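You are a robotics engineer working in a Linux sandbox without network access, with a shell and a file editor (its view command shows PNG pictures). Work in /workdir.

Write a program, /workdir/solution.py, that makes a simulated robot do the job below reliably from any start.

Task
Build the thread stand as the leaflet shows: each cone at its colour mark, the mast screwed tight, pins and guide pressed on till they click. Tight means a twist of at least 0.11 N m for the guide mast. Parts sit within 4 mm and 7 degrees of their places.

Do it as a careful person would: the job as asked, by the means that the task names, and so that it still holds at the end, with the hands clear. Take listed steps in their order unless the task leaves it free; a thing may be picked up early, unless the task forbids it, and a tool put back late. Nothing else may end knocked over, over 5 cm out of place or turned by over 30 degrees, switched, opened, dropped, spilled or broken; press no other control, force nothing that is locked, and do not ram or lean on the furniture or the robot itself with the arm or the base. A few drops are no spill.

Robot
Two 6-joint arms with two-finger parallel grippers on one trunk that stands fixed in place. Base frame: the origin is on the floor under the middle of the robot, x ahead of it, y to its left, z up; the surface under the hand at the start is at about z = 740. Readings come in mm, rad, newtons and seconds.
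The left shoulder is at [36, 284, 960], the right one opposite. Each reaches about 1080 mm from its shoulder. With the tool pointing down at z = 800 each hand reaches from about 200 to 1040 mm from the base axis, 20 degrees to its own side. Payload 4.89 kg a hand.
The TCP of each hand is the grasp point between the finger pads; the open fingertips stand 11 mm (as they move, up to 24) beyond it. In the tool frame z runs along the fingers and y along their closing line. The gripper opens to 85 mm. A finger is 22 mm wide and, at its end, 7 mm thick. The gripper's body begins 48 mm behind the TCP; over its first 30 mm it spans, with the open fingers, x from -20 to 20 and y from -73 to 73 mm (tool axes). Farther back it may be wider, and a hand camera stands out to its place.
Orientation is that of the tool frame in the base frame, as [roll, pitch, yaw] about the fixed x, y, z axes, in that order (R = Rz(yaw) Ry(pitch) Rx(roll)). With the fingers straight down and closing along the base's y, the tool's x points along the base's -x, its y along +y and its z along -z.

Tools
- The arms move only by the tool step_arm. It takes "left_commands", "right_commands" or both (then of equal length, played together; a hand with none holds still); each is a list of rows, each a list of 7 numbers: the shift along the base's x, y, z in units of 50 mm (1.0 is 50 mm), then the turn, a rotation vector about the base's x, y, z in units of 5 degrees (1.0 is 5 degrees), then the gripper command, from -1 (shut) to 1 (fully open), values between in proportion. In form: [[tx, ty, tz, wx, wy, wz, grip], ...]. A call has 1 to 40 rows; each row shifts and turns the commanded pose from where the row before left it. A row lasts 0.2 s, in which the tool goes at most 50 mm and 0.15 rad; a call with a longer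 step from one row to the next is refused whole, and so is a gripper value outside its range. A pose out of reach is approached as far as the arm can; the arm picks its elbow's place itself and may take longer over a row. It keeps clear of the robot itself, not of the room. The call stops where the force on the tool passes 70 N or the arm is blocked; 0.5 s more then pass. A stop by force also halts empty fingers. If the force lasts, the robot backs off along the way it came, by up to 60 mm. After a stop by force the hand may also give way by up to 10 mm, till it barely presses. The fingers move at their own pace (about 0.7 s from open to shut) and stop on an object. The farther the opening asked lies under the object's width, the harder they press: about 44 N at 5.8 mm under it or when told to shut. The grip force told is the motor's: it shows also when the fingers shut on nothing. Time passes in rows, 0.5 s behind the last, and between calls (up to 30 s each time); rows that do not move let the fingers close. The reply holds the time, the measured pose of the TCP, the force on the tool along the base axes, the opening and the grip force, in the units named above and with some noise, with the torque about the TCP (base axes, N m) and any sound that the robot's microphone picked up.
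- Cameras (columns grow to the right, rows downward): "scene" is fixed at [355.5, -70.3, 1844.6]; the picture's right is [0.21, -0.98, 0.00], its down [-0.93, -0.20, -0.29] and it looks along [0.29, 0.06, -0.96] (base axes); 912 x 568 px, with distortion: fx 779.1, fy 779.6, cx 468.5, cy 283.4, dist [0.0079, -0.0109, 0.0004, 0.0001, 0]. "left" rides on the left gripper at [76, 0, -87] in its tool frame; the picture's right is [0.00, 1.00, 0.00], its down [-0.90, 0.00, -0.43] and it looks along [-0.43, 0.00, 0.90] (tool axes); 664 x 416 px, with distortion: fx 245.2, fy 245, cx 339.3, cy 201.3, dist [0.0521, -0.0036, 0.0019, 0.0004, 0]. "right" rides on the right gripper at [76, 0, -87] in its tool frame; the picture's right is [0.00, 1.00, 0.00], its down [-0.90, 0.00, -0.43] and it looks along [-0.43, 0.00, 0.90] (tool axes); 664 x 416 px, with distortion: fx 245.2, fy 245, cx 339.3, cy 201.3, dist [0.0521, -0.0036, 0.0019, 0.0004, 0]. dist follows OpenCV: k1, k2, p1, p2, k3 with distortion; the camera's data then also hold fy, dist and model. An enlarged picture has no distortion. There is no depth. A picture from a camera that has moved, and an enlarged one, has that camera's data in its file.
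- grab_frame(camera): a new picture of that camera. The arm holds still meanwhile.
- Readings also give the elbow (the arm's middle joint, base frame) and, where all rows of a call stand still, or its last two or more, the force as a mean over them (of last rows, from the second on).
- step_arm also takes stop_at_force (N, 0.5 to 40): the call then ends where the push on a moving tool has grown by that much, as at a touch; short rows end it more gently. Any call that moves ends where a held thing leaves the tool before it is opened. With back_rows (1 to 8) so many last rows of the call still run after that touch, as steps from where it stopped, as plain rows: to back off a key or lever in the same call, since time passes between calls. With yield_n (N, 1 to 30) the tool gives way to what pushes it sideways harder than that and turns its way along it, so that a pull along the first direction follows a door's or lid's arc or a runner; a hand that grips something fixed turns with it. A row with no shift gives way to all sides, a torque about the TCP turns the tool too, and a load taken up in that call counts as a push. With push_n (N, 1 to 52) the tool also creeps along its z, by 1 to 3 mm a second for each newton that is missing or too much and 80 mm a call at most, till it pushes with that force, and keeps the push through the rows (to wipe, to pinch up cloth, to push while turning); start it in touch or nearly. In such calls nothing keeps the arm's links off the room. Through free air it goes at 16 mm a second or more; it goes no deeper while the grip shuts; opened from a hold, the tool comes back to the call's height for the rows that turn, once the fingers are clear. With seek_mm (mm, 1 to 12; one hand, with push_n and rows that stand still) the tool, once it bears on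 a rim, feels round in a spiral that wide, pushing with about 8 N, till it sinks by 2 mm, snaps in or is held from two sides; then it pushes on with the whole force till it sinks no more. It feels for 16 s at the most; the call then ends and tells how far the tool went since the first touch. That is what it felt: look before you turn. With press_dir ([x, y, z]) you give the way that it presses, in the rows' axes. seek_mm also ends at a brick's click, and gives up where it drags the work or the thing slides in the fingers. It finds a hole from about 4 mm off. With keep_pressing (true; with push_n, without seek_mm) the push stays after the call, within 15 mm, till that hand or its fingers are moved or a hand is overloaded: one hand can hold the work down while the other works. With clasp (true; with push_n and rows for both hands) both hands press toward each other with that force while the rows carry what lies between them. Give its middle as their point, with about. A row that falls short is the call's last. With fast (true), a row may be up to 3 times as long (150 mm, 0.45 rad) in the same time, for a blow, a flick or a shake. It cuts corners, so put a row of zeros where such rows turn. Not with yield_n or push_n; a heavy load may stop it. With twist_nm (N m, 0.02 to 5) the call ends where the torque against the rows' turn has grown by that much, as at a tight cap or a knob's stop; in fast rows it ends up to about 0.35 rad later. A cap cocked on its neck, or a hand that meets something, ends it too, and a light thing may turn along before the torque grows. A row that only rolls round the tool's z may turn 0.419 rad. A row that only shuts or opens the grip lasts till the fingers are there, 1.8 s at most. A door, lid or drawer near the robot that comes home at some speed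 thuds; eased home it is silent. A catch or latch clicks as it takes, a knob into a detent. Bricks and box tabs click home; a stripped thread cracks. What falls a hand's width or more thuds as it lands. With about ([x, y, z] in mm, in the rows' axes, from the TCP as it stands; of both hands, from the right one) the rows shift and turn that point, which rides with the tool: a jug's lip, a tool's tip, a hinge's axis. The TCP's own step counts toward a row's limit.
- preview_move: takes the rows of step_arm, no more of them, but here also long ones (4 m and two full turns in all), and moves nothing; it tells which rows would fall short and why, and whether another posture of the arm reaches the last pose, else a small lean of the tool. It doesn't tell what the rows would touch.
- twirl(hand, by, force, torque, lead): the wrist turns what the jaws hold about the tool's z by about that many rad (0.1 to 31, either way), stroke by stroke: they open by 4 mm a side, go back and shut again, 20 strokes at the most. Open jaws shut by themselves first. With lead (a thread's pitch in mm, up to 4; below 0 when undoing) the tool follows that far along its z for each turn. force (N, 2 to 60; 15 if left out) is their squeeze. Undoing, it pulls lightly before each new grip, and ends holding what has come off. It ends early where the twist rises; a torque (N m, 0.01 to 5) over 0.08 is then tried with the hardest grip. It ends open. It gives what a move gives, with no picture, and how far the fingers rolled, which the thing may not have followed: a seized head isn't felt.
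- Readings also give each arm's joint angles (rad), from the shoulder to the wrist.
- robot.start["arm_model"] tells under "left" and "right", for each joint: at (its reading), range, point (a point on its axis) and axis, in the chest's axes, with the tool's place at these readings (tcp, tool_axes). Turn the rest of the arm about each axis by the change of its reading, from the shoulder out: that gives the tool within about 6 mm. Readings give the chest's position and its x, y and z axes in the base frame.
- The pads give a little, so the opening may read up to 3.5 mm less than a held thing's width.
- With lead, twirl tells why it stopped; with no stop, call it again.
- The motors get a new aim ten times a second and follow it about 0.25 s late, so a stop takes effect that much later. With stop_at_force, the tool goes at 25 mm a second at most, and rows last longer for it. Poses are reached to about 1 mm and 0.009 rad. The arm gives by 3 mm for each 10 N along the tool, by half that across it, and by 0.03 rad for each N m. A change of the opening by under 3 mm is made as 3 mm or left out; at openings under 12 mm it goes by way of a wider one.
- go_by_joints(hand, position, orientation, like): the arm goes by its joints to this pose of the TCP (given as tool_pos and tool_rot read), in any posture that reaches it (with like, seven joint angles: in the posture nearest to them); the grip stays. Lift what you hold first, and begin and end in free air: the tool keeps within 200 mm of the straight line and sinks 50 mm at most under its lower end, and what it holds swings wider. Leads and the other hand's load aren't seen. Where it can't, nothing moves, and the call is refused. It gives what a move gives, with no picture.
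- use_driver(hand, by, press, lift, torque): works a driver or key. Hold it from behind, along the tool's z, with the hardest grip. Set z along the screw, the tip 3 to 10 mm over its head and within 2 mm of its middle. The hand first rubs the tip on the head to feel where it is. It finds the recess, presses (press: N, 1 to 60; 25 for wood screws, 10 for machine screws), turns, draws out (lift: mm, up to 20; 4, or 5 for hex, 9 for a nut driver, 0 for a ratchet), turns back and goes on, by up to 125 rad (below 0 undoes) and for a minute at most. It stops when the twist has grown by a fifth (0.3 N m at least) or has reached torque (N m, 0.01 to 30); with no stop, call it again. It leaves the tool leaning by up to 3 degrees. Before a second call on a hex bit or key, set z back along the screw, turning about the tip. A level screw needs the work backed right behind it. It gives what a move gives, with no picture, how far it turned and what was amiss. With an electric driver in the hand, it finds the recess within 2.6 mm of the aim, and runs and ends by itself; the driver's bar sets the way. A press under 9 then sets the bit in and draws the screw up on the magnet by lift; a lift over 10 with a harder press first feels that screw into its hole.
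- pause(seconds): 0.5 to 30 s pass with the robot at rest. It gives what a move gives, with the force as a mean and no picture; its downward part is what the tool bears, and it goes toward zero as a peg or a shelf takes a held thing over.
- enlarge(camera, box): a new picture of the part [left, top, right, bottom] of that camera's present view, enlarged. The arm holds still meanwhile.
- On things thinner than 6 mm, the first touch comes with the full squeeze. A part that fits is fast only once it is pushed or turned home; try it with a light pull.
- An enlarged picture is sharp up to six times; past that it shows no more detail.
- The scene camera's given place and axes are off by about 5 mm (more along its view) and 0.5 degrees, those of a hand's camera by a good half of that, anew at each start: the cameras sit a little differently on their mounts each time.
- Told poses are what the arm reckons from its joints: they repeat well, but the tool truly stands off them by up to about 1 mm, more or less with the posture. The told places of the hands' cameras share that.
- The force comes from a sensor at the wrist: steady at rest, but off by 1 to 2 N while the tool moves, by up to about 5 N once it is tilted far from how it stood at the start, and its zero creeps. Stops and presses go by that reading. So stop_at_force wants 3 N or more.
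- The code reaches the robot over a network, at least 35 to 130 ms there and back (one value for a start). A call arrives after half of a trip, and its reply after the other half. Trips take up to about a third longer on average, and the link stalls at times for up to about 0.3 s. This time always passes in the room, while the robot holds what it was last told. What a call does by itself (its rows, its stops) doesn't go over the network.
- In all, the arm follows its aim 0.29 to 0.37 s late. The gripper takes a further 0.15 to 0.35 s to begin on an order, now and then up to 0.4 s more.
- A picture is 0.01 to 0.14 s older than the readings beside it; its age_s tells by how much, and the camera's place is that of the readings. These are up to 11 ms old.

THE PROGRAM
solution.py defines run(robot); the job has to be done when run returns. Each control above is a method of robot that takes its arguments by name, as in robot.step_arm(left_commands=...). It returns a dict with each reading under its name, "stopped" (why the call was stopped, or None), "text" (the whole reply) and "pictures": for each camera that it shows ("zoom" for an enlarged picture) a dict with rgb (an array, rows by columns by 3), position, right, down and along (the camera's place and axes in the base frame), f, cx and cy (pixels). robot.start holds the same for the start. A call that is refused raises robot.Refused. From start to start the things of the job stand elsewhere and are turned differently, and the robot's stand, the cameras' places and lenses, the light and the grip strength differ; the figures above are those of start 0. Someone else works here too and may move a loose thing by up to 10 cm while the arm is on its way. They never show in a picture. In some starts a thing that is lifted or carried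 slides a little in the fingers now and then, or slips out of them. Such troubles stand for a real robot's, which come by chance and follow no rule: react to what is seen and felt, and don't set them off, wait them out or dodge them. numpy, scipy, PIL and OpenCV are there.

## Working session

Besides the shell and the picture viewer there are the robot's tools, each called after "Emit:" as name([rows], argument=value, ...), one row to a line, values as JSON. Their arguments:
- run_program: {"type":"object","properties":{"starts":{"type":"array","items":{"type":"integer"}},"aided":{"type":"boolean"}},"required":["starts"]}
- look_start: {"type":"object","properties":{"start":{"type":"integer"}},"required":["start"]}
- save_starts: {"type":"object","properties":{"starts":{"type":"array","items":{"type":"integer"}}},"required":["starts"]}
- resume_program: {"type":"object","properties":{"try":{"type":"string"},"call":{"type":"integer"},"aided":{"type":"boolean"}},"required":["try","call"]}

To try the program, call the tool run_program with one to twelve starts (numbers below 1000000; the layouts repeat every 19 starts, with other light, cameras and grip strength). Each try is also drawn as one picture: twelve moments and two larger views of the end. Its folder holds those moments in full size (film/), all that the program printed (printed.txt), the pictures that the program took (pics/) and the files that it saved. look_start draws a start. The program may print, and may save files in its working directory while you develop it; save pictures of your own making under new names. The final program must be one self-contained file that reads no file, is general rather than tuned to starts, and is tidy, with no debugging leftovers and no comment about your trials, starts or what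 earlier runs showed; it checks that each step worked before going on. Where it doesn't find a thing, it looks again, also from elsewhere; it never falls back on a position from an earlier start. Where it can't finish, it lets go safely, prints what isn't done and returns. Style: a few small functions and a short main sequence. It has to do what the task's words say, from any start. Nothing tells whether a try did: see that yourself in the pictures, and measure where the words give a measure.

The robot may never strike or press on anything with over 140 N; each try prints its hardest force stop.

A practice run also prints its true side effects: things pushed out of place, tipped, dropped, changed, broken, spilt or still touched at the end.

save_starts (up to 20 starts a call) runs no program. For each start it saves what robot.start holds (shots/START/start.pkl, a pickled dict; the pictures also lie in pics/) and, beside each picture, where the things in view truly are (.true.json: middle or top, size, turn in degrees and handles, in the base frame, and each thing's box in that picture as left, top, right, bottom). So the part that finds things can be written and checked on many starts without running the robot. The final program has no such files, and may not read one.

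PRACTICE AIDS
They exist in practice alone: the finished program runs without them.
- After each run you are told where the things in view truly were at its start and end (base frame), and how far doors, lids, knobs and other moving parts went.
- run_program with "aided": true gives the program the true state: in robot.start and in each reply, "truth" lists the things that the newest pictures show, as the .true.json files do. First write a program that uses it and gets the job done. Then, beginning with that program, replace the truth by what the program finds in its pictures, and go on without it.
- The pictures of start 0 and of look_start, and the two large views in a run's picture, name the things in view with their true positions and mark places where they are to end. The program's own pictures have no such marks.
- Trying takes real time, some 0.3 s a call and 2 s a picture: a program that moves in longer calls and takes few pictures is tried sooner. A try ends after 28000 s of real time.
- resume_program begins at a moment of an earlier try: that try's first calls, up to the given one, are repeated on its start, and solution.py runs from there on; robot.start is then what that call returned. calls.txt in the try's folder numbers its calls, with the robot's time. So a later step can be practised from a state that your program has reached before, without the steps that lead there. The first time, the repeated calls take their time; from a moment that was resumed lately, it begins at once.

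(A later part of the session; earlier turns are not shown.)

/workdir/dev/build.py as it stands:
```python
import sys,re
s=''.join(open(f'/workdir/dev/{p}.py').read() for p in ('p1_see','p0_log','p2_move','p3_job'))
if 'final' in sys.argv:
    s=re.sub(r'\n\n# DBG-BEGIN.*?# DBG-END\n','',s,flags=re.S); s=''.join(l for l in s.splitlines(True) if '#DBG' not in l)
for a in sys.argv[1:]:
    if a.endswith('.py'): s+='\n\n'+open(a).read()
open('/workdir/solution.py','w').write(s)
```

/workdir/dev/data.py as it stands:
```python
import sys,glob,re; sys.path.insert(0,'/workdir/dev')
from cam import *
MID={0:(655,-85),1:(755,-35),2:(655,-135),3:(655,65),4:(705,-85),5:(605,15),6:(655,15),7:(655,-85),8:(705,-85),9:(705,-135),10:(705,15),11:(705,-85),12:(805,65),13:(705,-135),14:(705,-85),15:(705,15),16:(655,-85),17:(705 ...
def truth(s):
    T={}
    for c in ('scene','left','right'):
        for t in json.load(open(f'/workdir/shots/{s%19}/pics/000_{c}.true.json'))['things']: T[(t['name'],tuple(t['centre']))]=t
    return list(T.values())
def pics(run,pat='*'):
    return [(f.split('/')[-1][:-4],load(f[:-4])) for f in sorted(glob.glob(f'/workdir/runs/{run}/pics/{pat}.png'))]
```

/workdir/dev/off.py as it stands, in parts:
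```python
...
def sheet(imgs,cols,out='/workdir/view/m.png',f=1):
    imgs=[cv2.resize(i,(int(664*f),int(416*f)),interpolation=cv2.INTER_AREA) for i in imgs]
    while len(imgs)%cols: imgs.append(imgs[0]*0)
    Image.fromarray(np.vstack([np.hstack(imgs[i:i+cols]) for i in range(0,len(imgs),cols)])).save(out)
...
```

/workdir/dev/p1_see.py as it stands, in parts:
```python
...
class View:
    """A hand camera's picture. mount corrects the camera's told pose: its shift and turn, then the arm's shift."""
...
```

```bash
cd /workdir/dev && python3 build.py && cat off.py && for s in 0 3 7 9 10 15; do echo == $s; grep -E "DROPPED|^ *[0-9.]+ T |reply" ../runs/016_start$s/log.txt | cut -c1-150; done
```

```text
import sys; sys.path.insert(0,'/workdir/dev')
from p1_see import *
import p1_see; p1_see.log_fit=p1_see.log=lambda *a:None
import data, glob, pickle
from PIL import Image
np.set_printoptions(suppress=True,precision=2,linewidth=170)
NOM=np.array([[0,1,0],[-.9026,0,-.4306],[-.4306,0,.9026]])
def mk(path,opening=85,mount=np.zeros(9),side='left'):
    c=data.load(path.replace('.png',''))
    told=np.array([c['right'],c['down'],c['along']]); R=Rotation.from_matrix(told.T@NOM)
    return View(c,c['position']-R.apply([76.2,0,-86.2])+mount[6:9],R,opening,mount)
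PAL={0:(0,0,0),MAT:(120,200,140),GLARE:(200,255,220),FELT:(0,100,0),WOOD:(190,120,40),YELLOW:(255,255,0),RED:(255,0,0),BLUE:(0,0,255),DARK:(60,60,60),LIGHT:(255,255,255),METAL:(160,160,160),OTHER:(255,0,255)}
def painted(v):
    o=np.zeros(v.paint.shape+(3,),np.uint8)
    for k,c in PAL.items(): o[v.paint==k]=c
    o[(v.paint&WOOD>0)&(v.paint!=WOOD)]=(220,160,90)
    return o[1:-1,1:-1]
def draw(v,th,img=None,scale=1,col=(255,0,255)):
    img=v.picture['rgb'].copy() if img is None else img
    p,_=outline(th,v.place); P=th.at(p*scale); P=P[v.shows(P)]
    for u in v.pixels(P): cv2.circle(img,(int(u[0]*16),int(u[1]*16)),20,col,-1,cv2.LINE_AA,4)
    return img
def sheet(imgs,cols,out='/workdir/view/m.png',f=1):
    imgs=[cv2.resize(i,(int(664*f),int(416*f)),interpolation=cv2.INTER_AREA) for i in imgs]
    while len(imgs)%cols: imgs.append(imgs[0]*0)
    Image.fromarray(np.vstack([np.hstack(imgs[i:i+cols]) for i in range(0,len(imgs),cols)])).save(out)
def files(run,pat='*'): return sorted(glob.glob(f'/workdir/runs/{run}/pics/{pat}.png'))
== 0
  91.0   reply left snap None [653.3 -180.9 827.8  0.1  0.7  0.1] [-2.1 4.8 32.3] 11.9 43.7
 112.4 DROPPED pin [663.9 10.1 783.0] None
 112.4 T the pin is not in the jaws
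 127.0 T no clear way
 128.3 T no clear way
 128.3 T no clear way
 128.3 T no clear way
 132.3   reply left thud None [399.4 349.8 1099.5  0.3  0.2  0.1] [0.0 -0.2 0.0] 72.4 0.1
 146.0 DROPPED holder [651.0 -10.4 887.8] thud
 146.0 T the holder is not in the jaws
 161.6 DROPPED holder [723.7 -160.8 886.3] thud
 161.6 T the holder is not in the jaws
 177.0 DROPPED holder [659.1 -368.9 881.1] thud
 177.0 T the holder is not in the jaws
 211.7 DROPPED cone [698.1 -74.8 861.4] None
 211.7 T the cone is not in the jaws
 225.7 DROPPED cone [718.8 -195.9 871.4] thud
 225.7 T the cone is not in the jaws
 237.5 DROPPED guide [670.6 -147.9 913.8] None
 237.5 T the guide is not in the jaws
== 3
  98.4   reply left snap None [660.7 -31.4 826.7  0.4  0.8  0.4] [-1.6 3.4 29.9] 12.0 39.2
 121.8 DROPPED pin [610.9 209.0 799.3] None
 121.8 T the pin is not in the jaws
 137.9 T no clear way
 172.6 DROPPED dish [578.1 151.9 897.9] thud
 172.6 T the dish is not in the jaws
 185.6 DROPPED pad [652.3 56.4 869.5] None
 185.6 T the pad is not in the jaws
 200.0 DROPPED holder [726.0 94.8 860.7] None
 200.0 T the holder is not in the jaws
 217.0 DROPPED holder [723.0 -103.6 885.7] thud
 217.0 T the holder is not in the jaws
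 234.0 DROPPED holder [681.2 -113.0 879.4] thud
 234.0 T the holder is not in the jaws
 242.1   reply left thud, thud None [740.4 253.8 975.1  0.0 -0.0  0.1] [0.0 0.1 -0.7] 40.5 0.1
 255.1 DROPPED mast [741.0 103.1 792.6] None
 255.1 T the mast is not in the jaws
 275.5 DROPPED cone [722.1 88.4 867.6] None
 275.5 T the cone is not in the jaws
 290.1 DROPPED cone [692.1 -31.9 872.7] thud
 290.1 T the cone is not in the jaws
 297.9 T the guide is not between the jaws
== 7
  90.4   reply left snap None [656.6 -87.1 817.0  0.4  0.8  0.3] [-0.7 2.3 21.5] 12.1 35.0
 112.3 DROPPED pin [609.3 46.8 798.7] None
 112.3 T the pin is not in the jaws
 129.7 DROPPED pin [647.9 -164.9 815.7] thud
 129.7 T the pin is not in the jaws
 139.0   reply left None stopped in row 1 (left hand): the force on the tool passed its limit at 70 N (the readings are from after the stop); the comm
 141.2 T the dish is not in the jaws
 144.2   reply left thud None [638.6 223.9 821.7  0.1  0.0 -0.2] [-0.1 -0.1 -0.9] 78.9 0.0
 158.6 DROPPED dish [687.7 -181.0 888.0] None
 158.6 T the dish is not in the jaws
 172.6 DROPPED pad [686.1 -87.1 894.6] thud
 172.6 T the pad is not in the jaws
 186.7 DROPPED holder [674.1 -134.4 864.8] None
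 186.7 T the holder is not in the jaws
 200.4 DROPPED holder [645.7 -111.0 880.3] thud
 200.4 T the holder is not in the jaws
 219.3 DROPPED holder [682.6 -181.1 888.5] None
 219.3 T the holder is not in the jaws
 238.7 DROPPED mast [739.0 -87.2 790.5] None
 238.7 T the mast is not in the jaws
 259.8 DROPPED cone [721.0 -71.9 867.4] None
 259.8 T the cone is not in the jaws
 275.6 DROPPED cone [689.5 -182.4 888.8] thud
 275.6 T the cone is not in the jaws
 288.9 DROPPED guide [683.6 -167.4 920.3] thud
 288.9 T the guide is not in the jaws
== 9
  89.8   reply left snap None [702.6 -137.5 826.2  0.1  1.7  -0.2] [-2.5 2.9 30.6] 11.6 35.9
 111.4 DROPPED pin [703.2 100.4 800.1] None
 111.4 T the pin is not in the jaws
 130.2 DROPPED pin [669.1 -154.8 879.5] thud
 130.2 T the pin is not in the jaws
 162.6 DROPPED dish [692.8 -116.5 878.8] None
 162.6 T the dish is not in the jaws
 176.3 DROPPED pad [730.3 -138.1 893.9] thud
 176.3 T the pad is not in the jaws
 189.6 DROPPED holder [725.1 -43.2 887.6] thud
 189.6 T the holder is not in the jaws
 204.0 DROPPED holder [727.7 -139.1 873.2] None
 204.0 T the holder is not in the jaws
 222.2 DROPPED holder [727.0 -233.2 887.9] thud
 222.2 T the holder is not in the jaws
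 240.2 DROPPED mast [784.1 -136.7 791.2] None
 240.2 T the mast is not in the jaws
 258.1 DROPPED cone [732.4 -44.1 888.4] thud
 258.1 T the cone is not in the jaws
 289.9 DROPPED guide [766.2 -146.5 955.0] None
 289.9 T the guide is not in the jaws
== 10
  97.4   reply left snap None [705.7 104.8 824.0 -0.2  1.4  0.2] [0.1 2.2 26.1] 12.0 44.1
 117.4 T no clear way
 121.2   reply left thud None [853.3 310.9 890.1 -60.2 24.2  0.1] [-0.2 -0.2 0.4] 36.3 0.0
 134.7 DROPPED pin [712.5 -82.6 783.2] thud
 134.7 T the pin is not in the jaws
 149.8 DROPPED dish [736.7 106.4 873.0] None
 149.8 T the dish is not in the jaws
 164.5 DROPPED dish [737.9  0.0 882.1] thud
 164.5 T the dish is not in the jaws
 178.1 DROPPED pad [733.5 10.8 886.7] None
 178.1 T the pad is not in the jaws
 197.5 DROPPED holder [730.1 106.4 873.9] None
 197.5 T the holder is not in the jaws
 218.0 DROPPED holder [612.5 -64.4 888.2] thud, thud
 218.0 T the holder is not in the jaws
 234.6 DROPPED holder [616.2 -236.9 871.8] thud
 234.6 T the holder is not in the jaws
 254.5 DROPPED mast [785.9 10.1 790.8] None
 254.5 T the mast is not in the jaws
 276.9 DROPPED cone [735.8 106.6 901.6] None
 276.9 T the cone is not in the jaws
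 293.6   reply right thud None [736.4 -83.6 985.9 -0.2  0.0  0.1] [-0.4 0.1 0.1] 70.3 0.0
 314.0 DROPPED guide [793.9 34.8 973.7] None
 314.0 T the guide is not in the jaws
== 15
  92.9   reply left snap None [704.5 14.2 824.6 -0.2  1.7 -0.2] [-0.8 1.9 27.5] 12.1 38.3
 113.6 DROPPED pin [650.6 139.6 799.3] None
 113.6 T the pin is not in the jaws
 129.3 DROPPED pin [655.3 -38.9 880.3] thud
 129.3 T the pin is not in the jaws
 171.4 DROPPED pad [702.4 136.7 864.6] thud
 171.4 T the pad is not in the jaws
 185.5   reply left thud None [729.1 108.4 928.3  0.0  0.0  0.2] [0.5 -0.2 0.2] 70.8 0.1
 201.8 DROPPED holder [700.6 -146.9 880.0] thud
 201.8 T the holder is not in the jaws
 219.6 DROPPED holder [709.1 -265.6 857.7] thud
 219.6 T the holder is not in the jaws
 240.0 DROPPED mast [784.3 13.2 791.1] None
 240.0 T the mast is not in the jaws
 260.9 DROPPED cone [784.7 -8.4 903.2] None
 260.9 T the cone is not in the jaws
 291.1 DROPPED guide [693.0 -95.3 903.6] thud
 291.1 T the guide is not in the jaws
```

View /workdir/runs/016_start3/film.png

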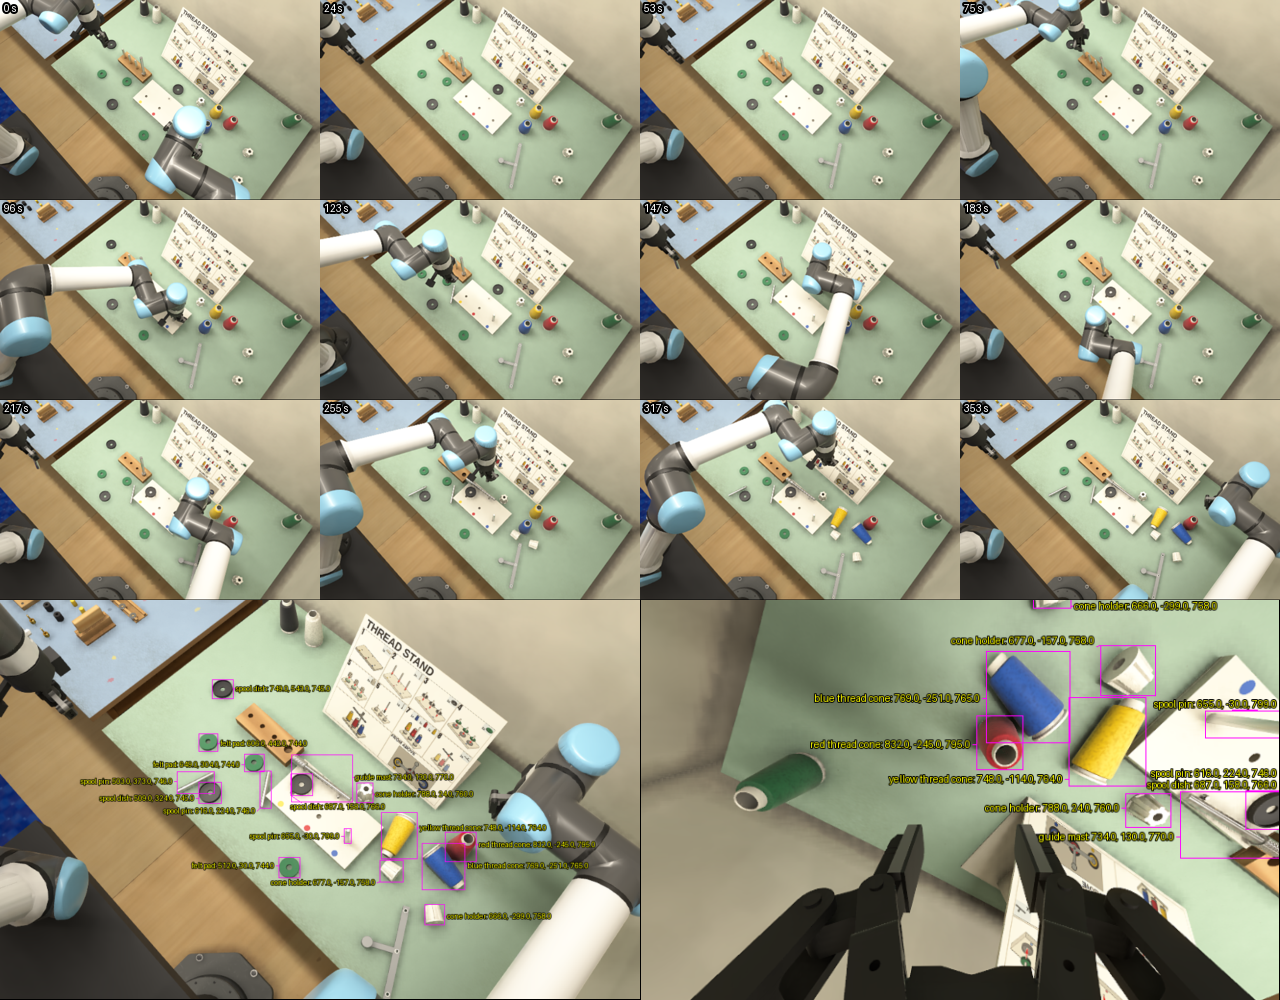

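```bash
cd /workdir/dev && awk '$1>=128 && $1<=146' ../runs/016_start7/log.txt | cut -c1-330; grep -n "" ../runs/016_start7/calls.txt | sed -n 88,104p | cut -c1-200
cat > dr.py <<'E'
from off import *
def load(s,run='016'):
    d=pickle.load(open(f'/workdir/runs/{run}_start{s}/drops.pkl','rb'))
    for r in d['views']:
        r['v']=View(r['pic'],r['place'],Rotation.from_quat(r['rot']),r['opening'],r['mount'])
        r['z']=[(n,c,View(p,r['place'],Rotation.from_quat(r['rot']),r['opening'],r['mount'])) for n,c,p in r['zooms']]
    return d
if __name__=='__main__':
    for s in (3,7,9,10,15):
        d=load(s); T={}
        for r in d['views']:
            for t in r['truth']: T[(t['name'],tuple(np.round(np.array(t['centre'])/5)))]=t
        print(s,len(d['views']),sum(len(r['z']) for r in d['views']),d['views'][0]['mount'][6:])
        for t in T.values():
            if t['tilt']>10 or t['centre'][2]>762 and 'cone' not in t['name'] : print('  ',t['name'],t['centre'],'yaw',t['yaw'],'tilt',t['tilt'],t.get('foot_top_z'))
E
python3 dr.py
```

```text
 129.7 DROPPED pin [647.9 -164.9 815.7] thud
 129.7 T the pin is not in the jaws
 131.3 grasp dish left [620.9 132.4 762.0 30.0  0.0  0.0] 39
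 133.7   truth dish [-2.4 0.1 1.2] tilt 0 yaw 73.0
 133.7 seen [619.9 133.1 740.0] [-1.0 0.7 0.0] [0.0 0.0 0.0] 0.79
 136.7   truth dish [-1.4 -0.6 1.2] tilt 0 yaw 73.0
 136.7 low [0.5 -0.4 2.3 -0.4 0.1 -0.5] [0.2 0.4 0.0] 0.69
 139.0   reply left None stopped in row 1 (left hand): the force on the tool passed its limit at 70 N (the readings are from after the stop); the commanded pose is now the measured one [619.8 133.5 769.3 29.8  0.1 -0.3] [-0.9 1.3 4.8] 3.2 30.6
 141.2 T the dish is not in the jaws
 142.6 grasp dish left [639.0 224.0 762.0  0.0  0.0  0.0] 40
 144.2   reply left thud None [638.6 223.9 821.7  0.1  0.0 -0.2] [-0.1 -0.1 -0.9] 78.9 0.0
 144.2 new dish [636.4 145.5 740.0] 1.0
 144.2   truth dish [-1.5 -0.6 1.2] tilt 0 yaw 35.0
 144.2 seen [641.6 223.4 740.0] [2.6 -0.7 0.0] [0.0 0.0 0.0] 0.78
 144.2 grasp dish left [641.6 223.4 762.0 60.0  0.0  0.0] 38
88:88 136.8 s enlarge
89:89 139.0 s step_arm
90:90 140.3 s step_arm
91:91 141.2 s step_arm
92:92 142.6 s step_arm
93:93 144.2 s step_arm
94:94 144.2 s grab_frame
95:95 144.6 s enlarge
96:96 147.4 s step_arm
97:97 147.5 s grab_frame
98:98 147.8 s enlarge
99:99 148.9 s step_arm
100:100 150.3 s step_arm
101:101 150.4 s enlarge
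102:102 153.1 s step_arm
103:103 154.4 s step_arm
104:104 155.3 s step_arm
3 16 12 [ 2.9  -0.53  0.46]
   spool dish [687.0, 158.0, 766.0] yaw -84.0 tilt 0 [761.0, 771.0]
   cone holder [677.0, -157.0, 758.0] yaw 5.0 tilt 96 [728.0, 788.0]
   yellow thread cone [748.0, -114.0, 764.0] yaw 118.0 tilt 94 [724.0, 803.0]
   cone holder [666.0, -299.0, 758.0] yaw 139.0 tilt 96 [728.0, 788.0]
   blue thread cone [769.0, -251.0, 765.0] yaw -19.0 tilt 94 [722.0, 807.0]
   spool pin [655.0, -30.0, 799.0] yaw -31.0 tilt 1 [747.0, 852.0]
   spool pin [616.0, 224.0, 746.0] yaw -54.0 tilt 90 [739.0, 753.0]
   spool pin [503.0, 373.0, 746.0] yaw -106.0 tilt 90 [739.0, 753.0]
   guide mast [734.0, 130.0, 770.0] yaw 6.0 tilt 91 [753.0, 787.0]
7 15 9 [ 0.51 -1.55  1.19]
   spool dish [664.0, -50.0, 766.0] yaw -18.0 tilt 0 [761.0, 771.0]
   yellow thread cone [843.0, -181.0, 765.0] yaw -165.0 tilt 94 [731.0, 798.0]
   felt pad [620.0, -71.0, 770.0] yaw 116.0 tilt 13 [761.0, 780.0]
   cone holder [640.0, -276.0, 758.0] yaw 28.0 tilt 96 [728.0, 788.0]
   cone holder [705.0, -308.0, 758.0] yaw -125.0 tilt 96 [728.0, 788.0]
   spool pin [655.0, -85.0, 799.0] yaw -20.0 tilt 0 [747.0, 852.0]
   spool pin [627.0, 71.0, 746.0] yaw -71.0 tilt 90 [739.0, 753.0]
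   spool pin [565.0, -176.0, 746.0] yaw -173.0 tilt 90 [740.0, 752.0]
   guide mast [772.0, -51.0, 749.0] yaw -6.0 tilt 91 [732.0, 766.0]
9 15 12 [-4.65 -2.58  0.71]
   spool dish [741.0, -46.0, 766.0] yaw 162.0 tilt 0 [761.0, 771.0]
   yellow thread cone [523.0, -83.0, 765.0] yaw 28.0 tilt 94 [720.0, 809.0]
   felt pad [688.0, -104.0, 780.0] yaw 106.0 tilt 16 [767.0, 794.0]
   spool dish [693.0, -103.0, 775.0] yaw -168.0 tilt 19 [757.0, 792.0]
   blue thread cone [886.0, -224.0, 764.0] yaw -151.0 tilt 94 [724.0, 803.0]
   spool pin [706.0, -135.0, 799.0] yaw -31.0 tilt 1 [747.0, 852.0]
   spool pin [717.0, 127.0, 746.0] yaw -27.0 tilt 90 [738.0, 754.0]
   spool pin [697.0, -121.0, 767.0] yaw 160.0 tilt 90 [759.0, 775.0]
   guide mast [865.0, -133.0, 749.0] yaw 38.0 tilt 91 [737.0, 762.0]
10 16 8 [-0.78 -4.39  0.72]
   spool dish [897.0, 26.0, 745.0] yaw 62.0 tilt 180 [740.0, 750.0]
   cone holder [659.0, -151.0, 758.0] yaw -118.0 tilt 96 [728.0, 788.0]
   yellow thread cone [781.0, 56.0, 785.0] yaw -82.0 tilt 94 [749.0, 822.0]
   cone holder [-233.0, -224.0, 18.0] yaw -165.0 tilt 96 [-12.0, 48.0]
   spool dish [738.0, 101.0, 766.0] yaw 90.0 tilt 0 [761.0, 771.0]
   spool pin [705.0, 110.0, 800.0] yaw -21.0 tilt 1 [747.0, 852.0]
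   spool pin [879.0, 287.0, 772.0] yaw -164.0 tilt 90 [765.0, 779.0]
   spool pin [644.0, -78.0, 765.0] yaw 104.0 tilt 68 [737.0, 793.0]
   guide mast [827.0, -8.0, 749.0] yaw 14.0 tilt 91 [733.0, 765.0]
15 16 8 [-1.15  0.34  0.39]
   spool dish [735.0, -80.0, 766.0] yaw -21.0 tilt 0 [761.0, 771.0]
   cone holder [781.0, 180.0, 758.0] yaw -157.0 tilt 96 [728.0, 788.0]
   yellow thread cone [836.0, -50.0, 765.0] yaw -166.0 tilt 94 [723.0, 806.0]
   spool dish [738.0, 108.0, 766.0] yaw -132.0 tilt 0 [761.0, 771.0]
   spool pin [705.0, 15.0, 799.0] yaw -21.0 tilt 0 [747.0, 852.0]
   spool pin [578.0, 150.0, 746.0] yaw -5.0 tilt 90 [738.0, 754.0]
   spool pin [665.0, -23.0, 767.0] yaw -12.0 tilt 90 [759.0, 775.0]
   guide mast [859.0, 1.0, 749.0] yaw 30.0 tilt 91 [732.0, 766.0]
```

```bash
cd /workdir/dev && python3 - <<'E'
from dr import *
imgs=[]
for s,idx in ((3,(0,3,4)),(7,(3,4,5)),(15,(3,4,0))):
    d=load(s)
    imgs+=[d['views'][i]['pic']['rgb'] for i in idx]
sheet(imgs,3)
imgs=[]
for s in (3,7,9,10,15):
    seen=set()
    for r in load(s)['views']:
        for n,c,v in r['z']:
            k=(n,tuple(c))
            if k in seen or 'pad' in n: continue
            seen.add(k); imgs.append(v.picture['rgb'])
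print(len(imgs)); sheet(imgs[:30],6,'/workdir/view/n.png',0.45)
E
```

```text
39
```

View /workdir/view/m.png

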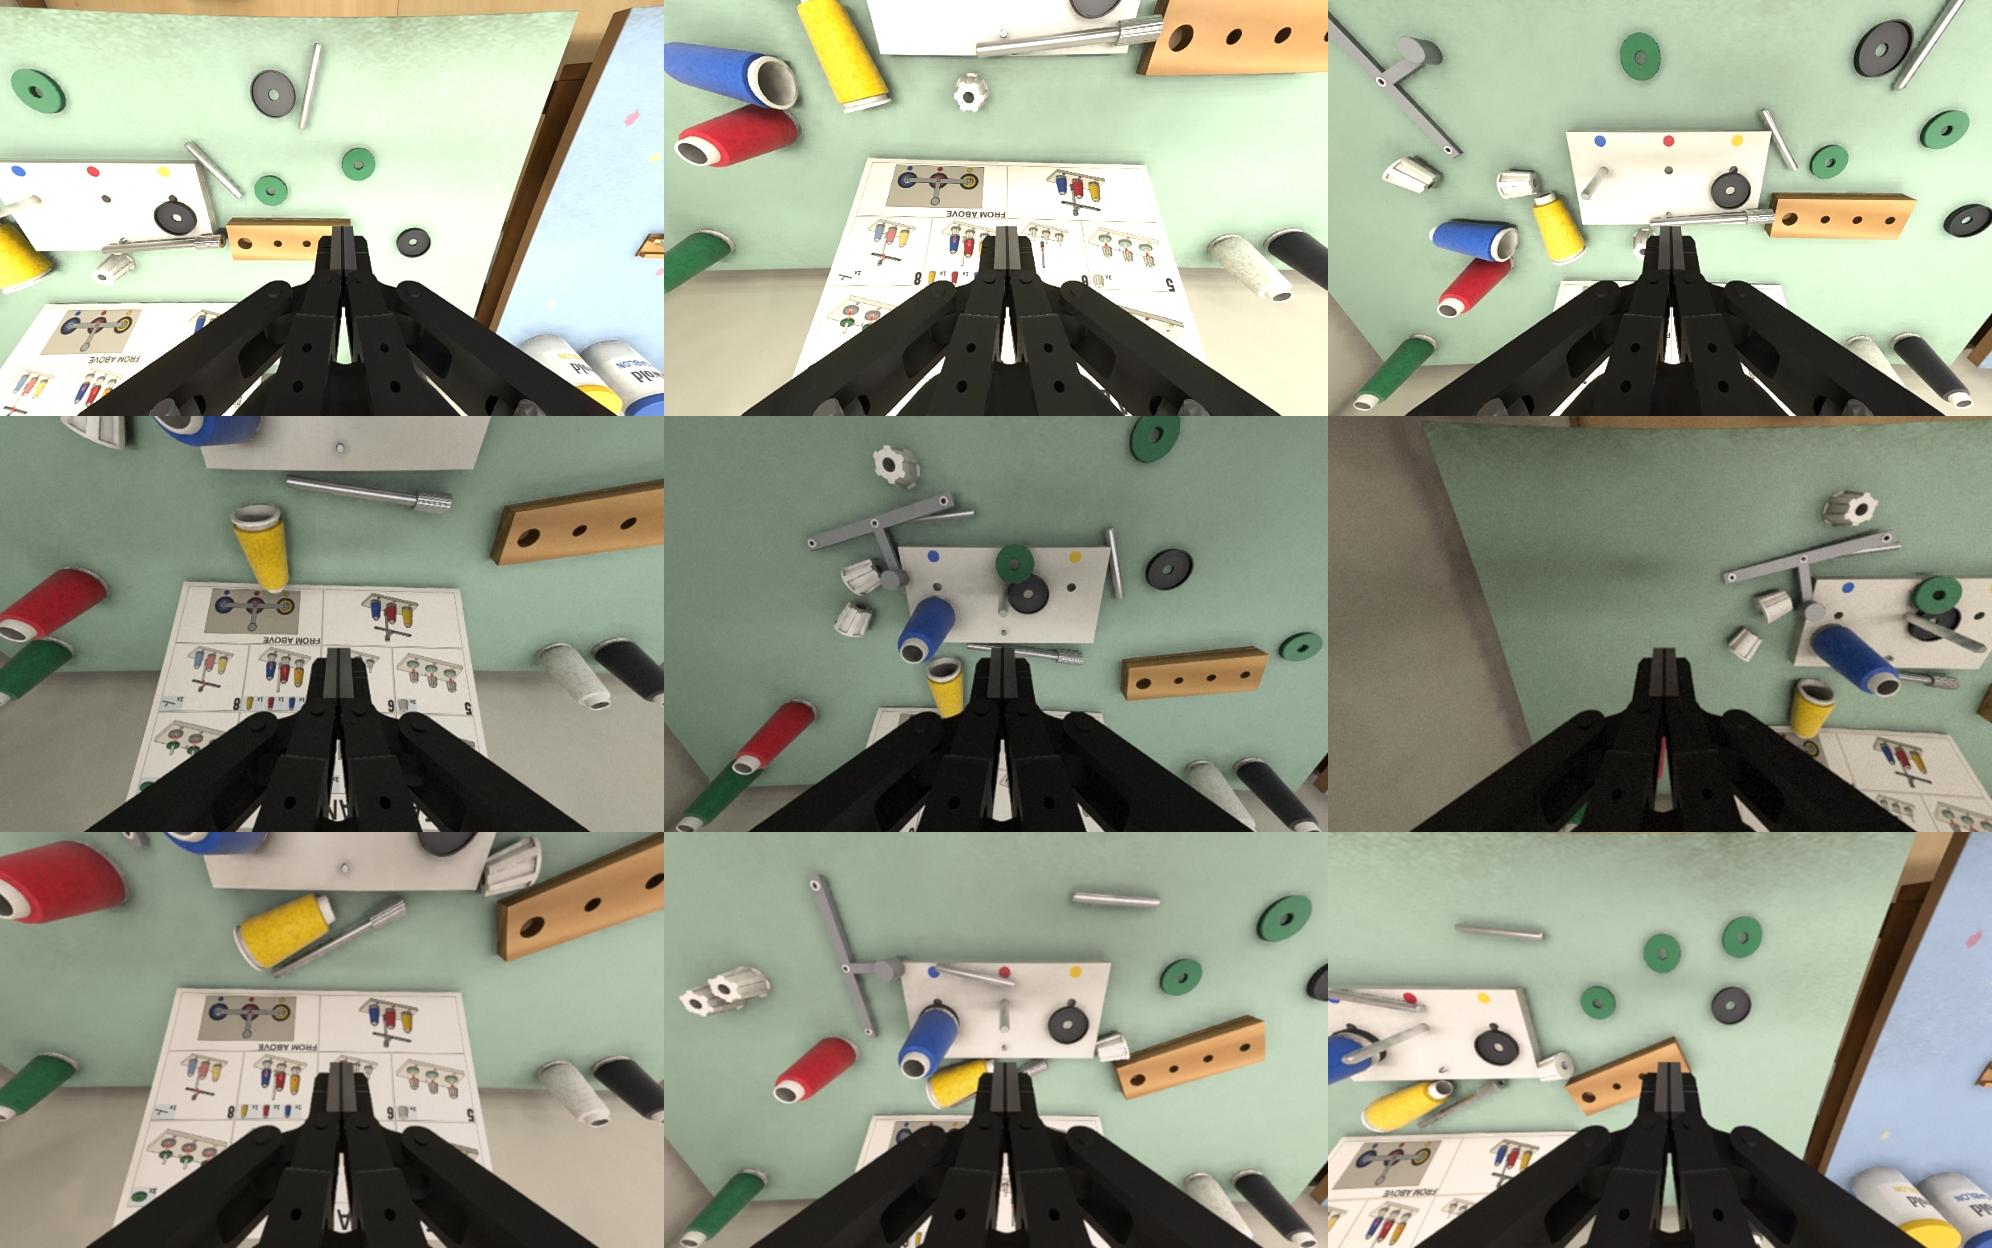

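View /workdir/view/n.png

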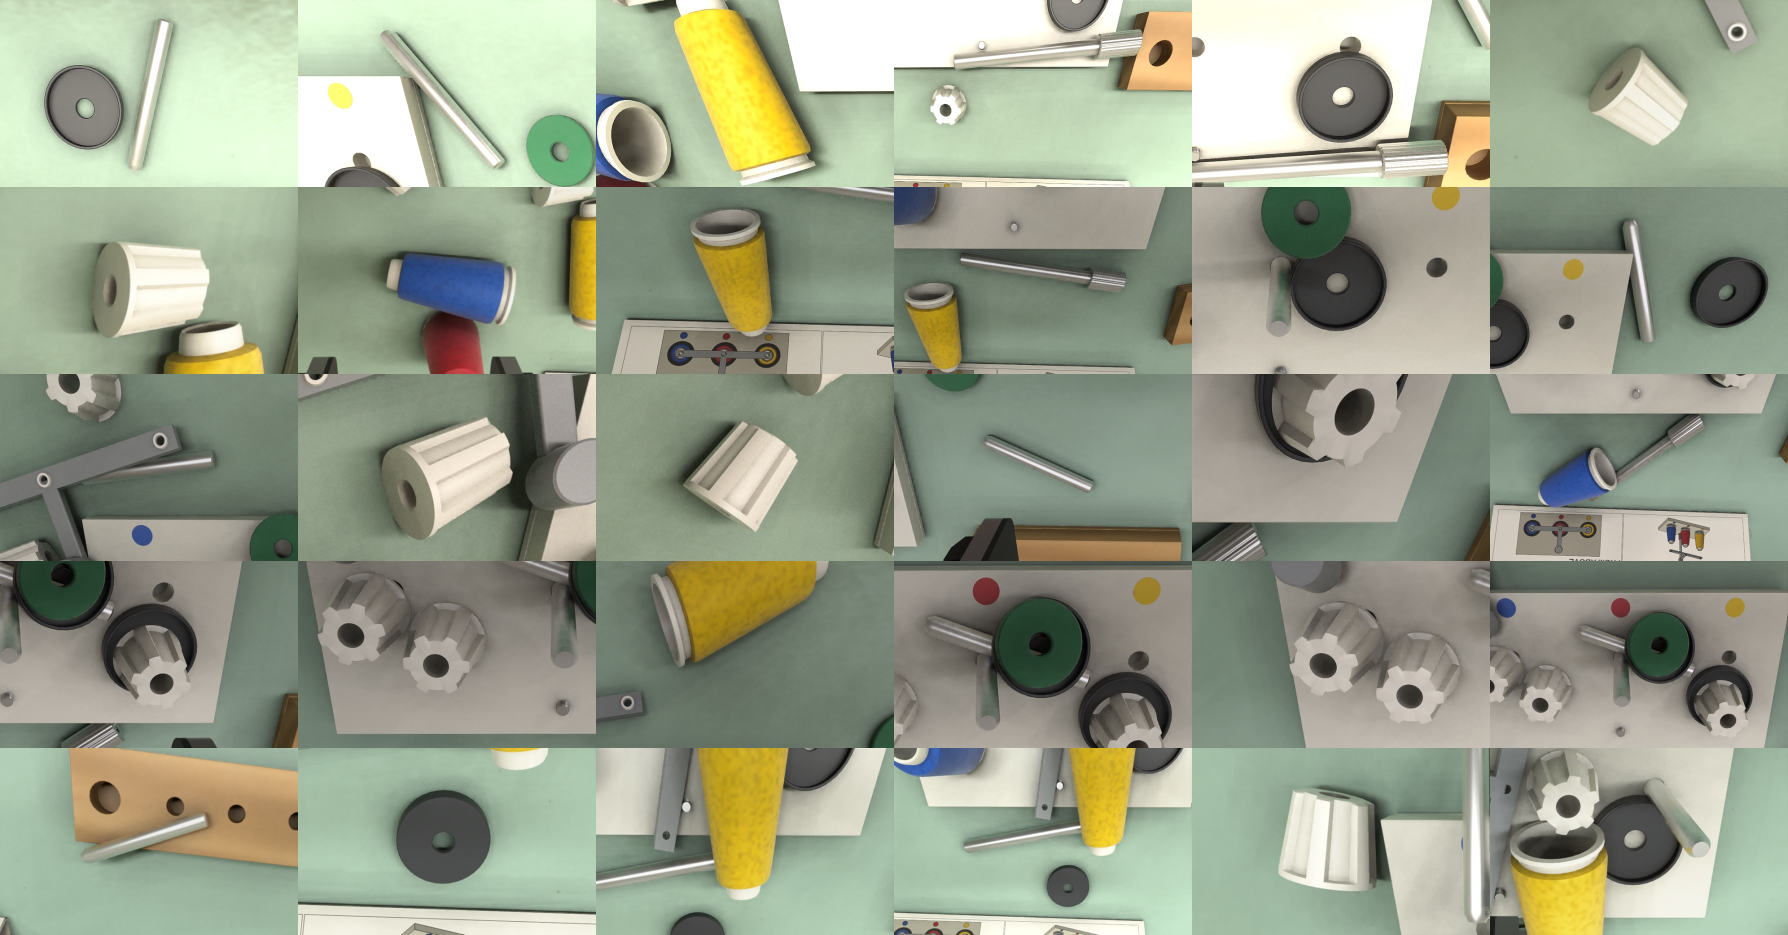

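```bash
cd /workdir; grep -l "left the tool" runs/*/log.txt; grep -h "left the tool" runs/*/log.txt | cut -c1-200 | head -20; grep -c FAR runs/015*/log.txt
```

```text
runs/014_start0/log.txt
runs/014_start2/log.txt
runs/015_start10/log.txt
runs/015_start11/log.txt
runs/015_start14/log.txt
runs/015_start15/log.txt
runs/015_start16/log.txt
runs/015_start7/log.txt
runs/015_start8/log.txt
runs/015_start9/log.txt
 280.3   reply left None stopped in row 1 (left hand): the held thing left the tool; the commanded pose is now the measured one [727.8 307.4 764.4  0.4  0.2  0.0] [-1.1 0.3 1.9] 42.9 4.1
 301.5   reply left None stopped in row 1 (left hand): the held thing left the tool; the commanded pose is now the measured one [584.4 354.0 763.5 -0.2 -0.1 -0.4] [-0.2 -0.1 -0.1] 51.9 0.1
 595.1   reply right thud stopped in row 11 (right hand): the held thing left the tool; the commanded pose is now the measured one [716.2 -237.1 1000.7 -30.4  0.2  0.2] [0.5 -0.7 -0.9] 0.0 28.4
 244.0   reply left None stopped in row 1 (left hand): the held thing left the tool; the commanded pose is now the measured one [571.4 77.6 764.3 -14.9  0.0 -0.2] [0.1 0.3 0.3] 47.7 0.8
 329.2   reply left None stopped in row 1 (left hand): the held thing left the tool; the commanded pose is now the measured one [817.9 486.1 764.9 -29.7 -0.1  0.1] [0.1 0.3 0.3] 46.8 0.9
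 240.4   reply left None stopped in row 1 (left hand): the held thing left the tool; the commanded pose is now the measured one [686.3 165.8 763.7 29.9 -0.0 -0.1] [0.3 0.9 0.0] 46.9 0.1
 264.8   reply left thud stopped in row 8 (left hand): the held thing left the tool; the commanded pose is now the measured one [697.7 169.9 919.9 -0.2 -0.3  0.1] [0.6 0.4 0.1] 44.5 0.2
 101.0   reply left thud stopped in row 13 (left hand): the held thing left the tool; the commanded pose is now the measured one [712.3 13.3 950.8 -0.2  0.1  0.3] [0.3 0.2 0.5] 0.0 27.7
 240.4   reply left None stopped in row 3 (left hand): the held thing left the tool; the commanded pose is now the measured one [540.2 64.2 794.6 -15.0 -0.1 -0.1] [-0.2 0.0 -0.6] 45.2 3.5
 288.0   reply left None stopped in row 1 (left hand): the held thing left the tool; the commanded pose is now the measured one [575.8 392.1 764.3 -0.1 -0.1  0.2] [-0.3 0.3 0.4] 45.2 1.9
 262.0   reply left None stopped in row 1 (left hand): the held thing left the tool; the commanded pose is now the measured one [481.4 82.2 764.6  0.2 -0.0  0.1] [0.8 -0.4 -0.2] 44.4 1.4
 288.0   reply left None stopped in row 1 (left hand): the held thing left the tool; the commanded pose is now the measured one [760.3 374.1 764.0 -30.2  0.4  0.1] [0.9 -0.3 -0.4] 47.6 1.2
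 284.7   reply left None stopped in row 1 (left hand): the held thing left the tool; the commanded pose is now the measured one [636.0 420.7 763.7 -0.2 -0.0  0.0] [-0.2 0.9 -0.1] 45.2 4.3
 277.0   reply left None stopped in row 3 (left hand): the held thing left the tool; the commanded pose is now the measured one [619.4 58.9 789.2  0.2  0.1  0.1] [-0.7 -0.1 -0.1] 44.5 1.9
 301.5   reply left None stopped in row 3 (left hand): the held thing left the tool; the commanded pose is now the measured one [633.1 362.6 795.4 -0.3 15.9 -0.0] [-0.3 0.0 -0.8] 45.2 0.0
runs/015_start10/log.txt:1
runs/015_start11/log.txt:0
runs/015_start13/log.txt:0
runs/015_start14/log.txt:0
runs/015_start15/log.txt:0
runs/015_start16/log.txt:1
runs/015_start17/log.txt:0
runs/015_start18/log.txt:0
runs/015_start6/log.txt:0
runs/015_start7/log.txt:0
runs/015_start8/log.txt:0
runs/015_start9/log.txt:1
```

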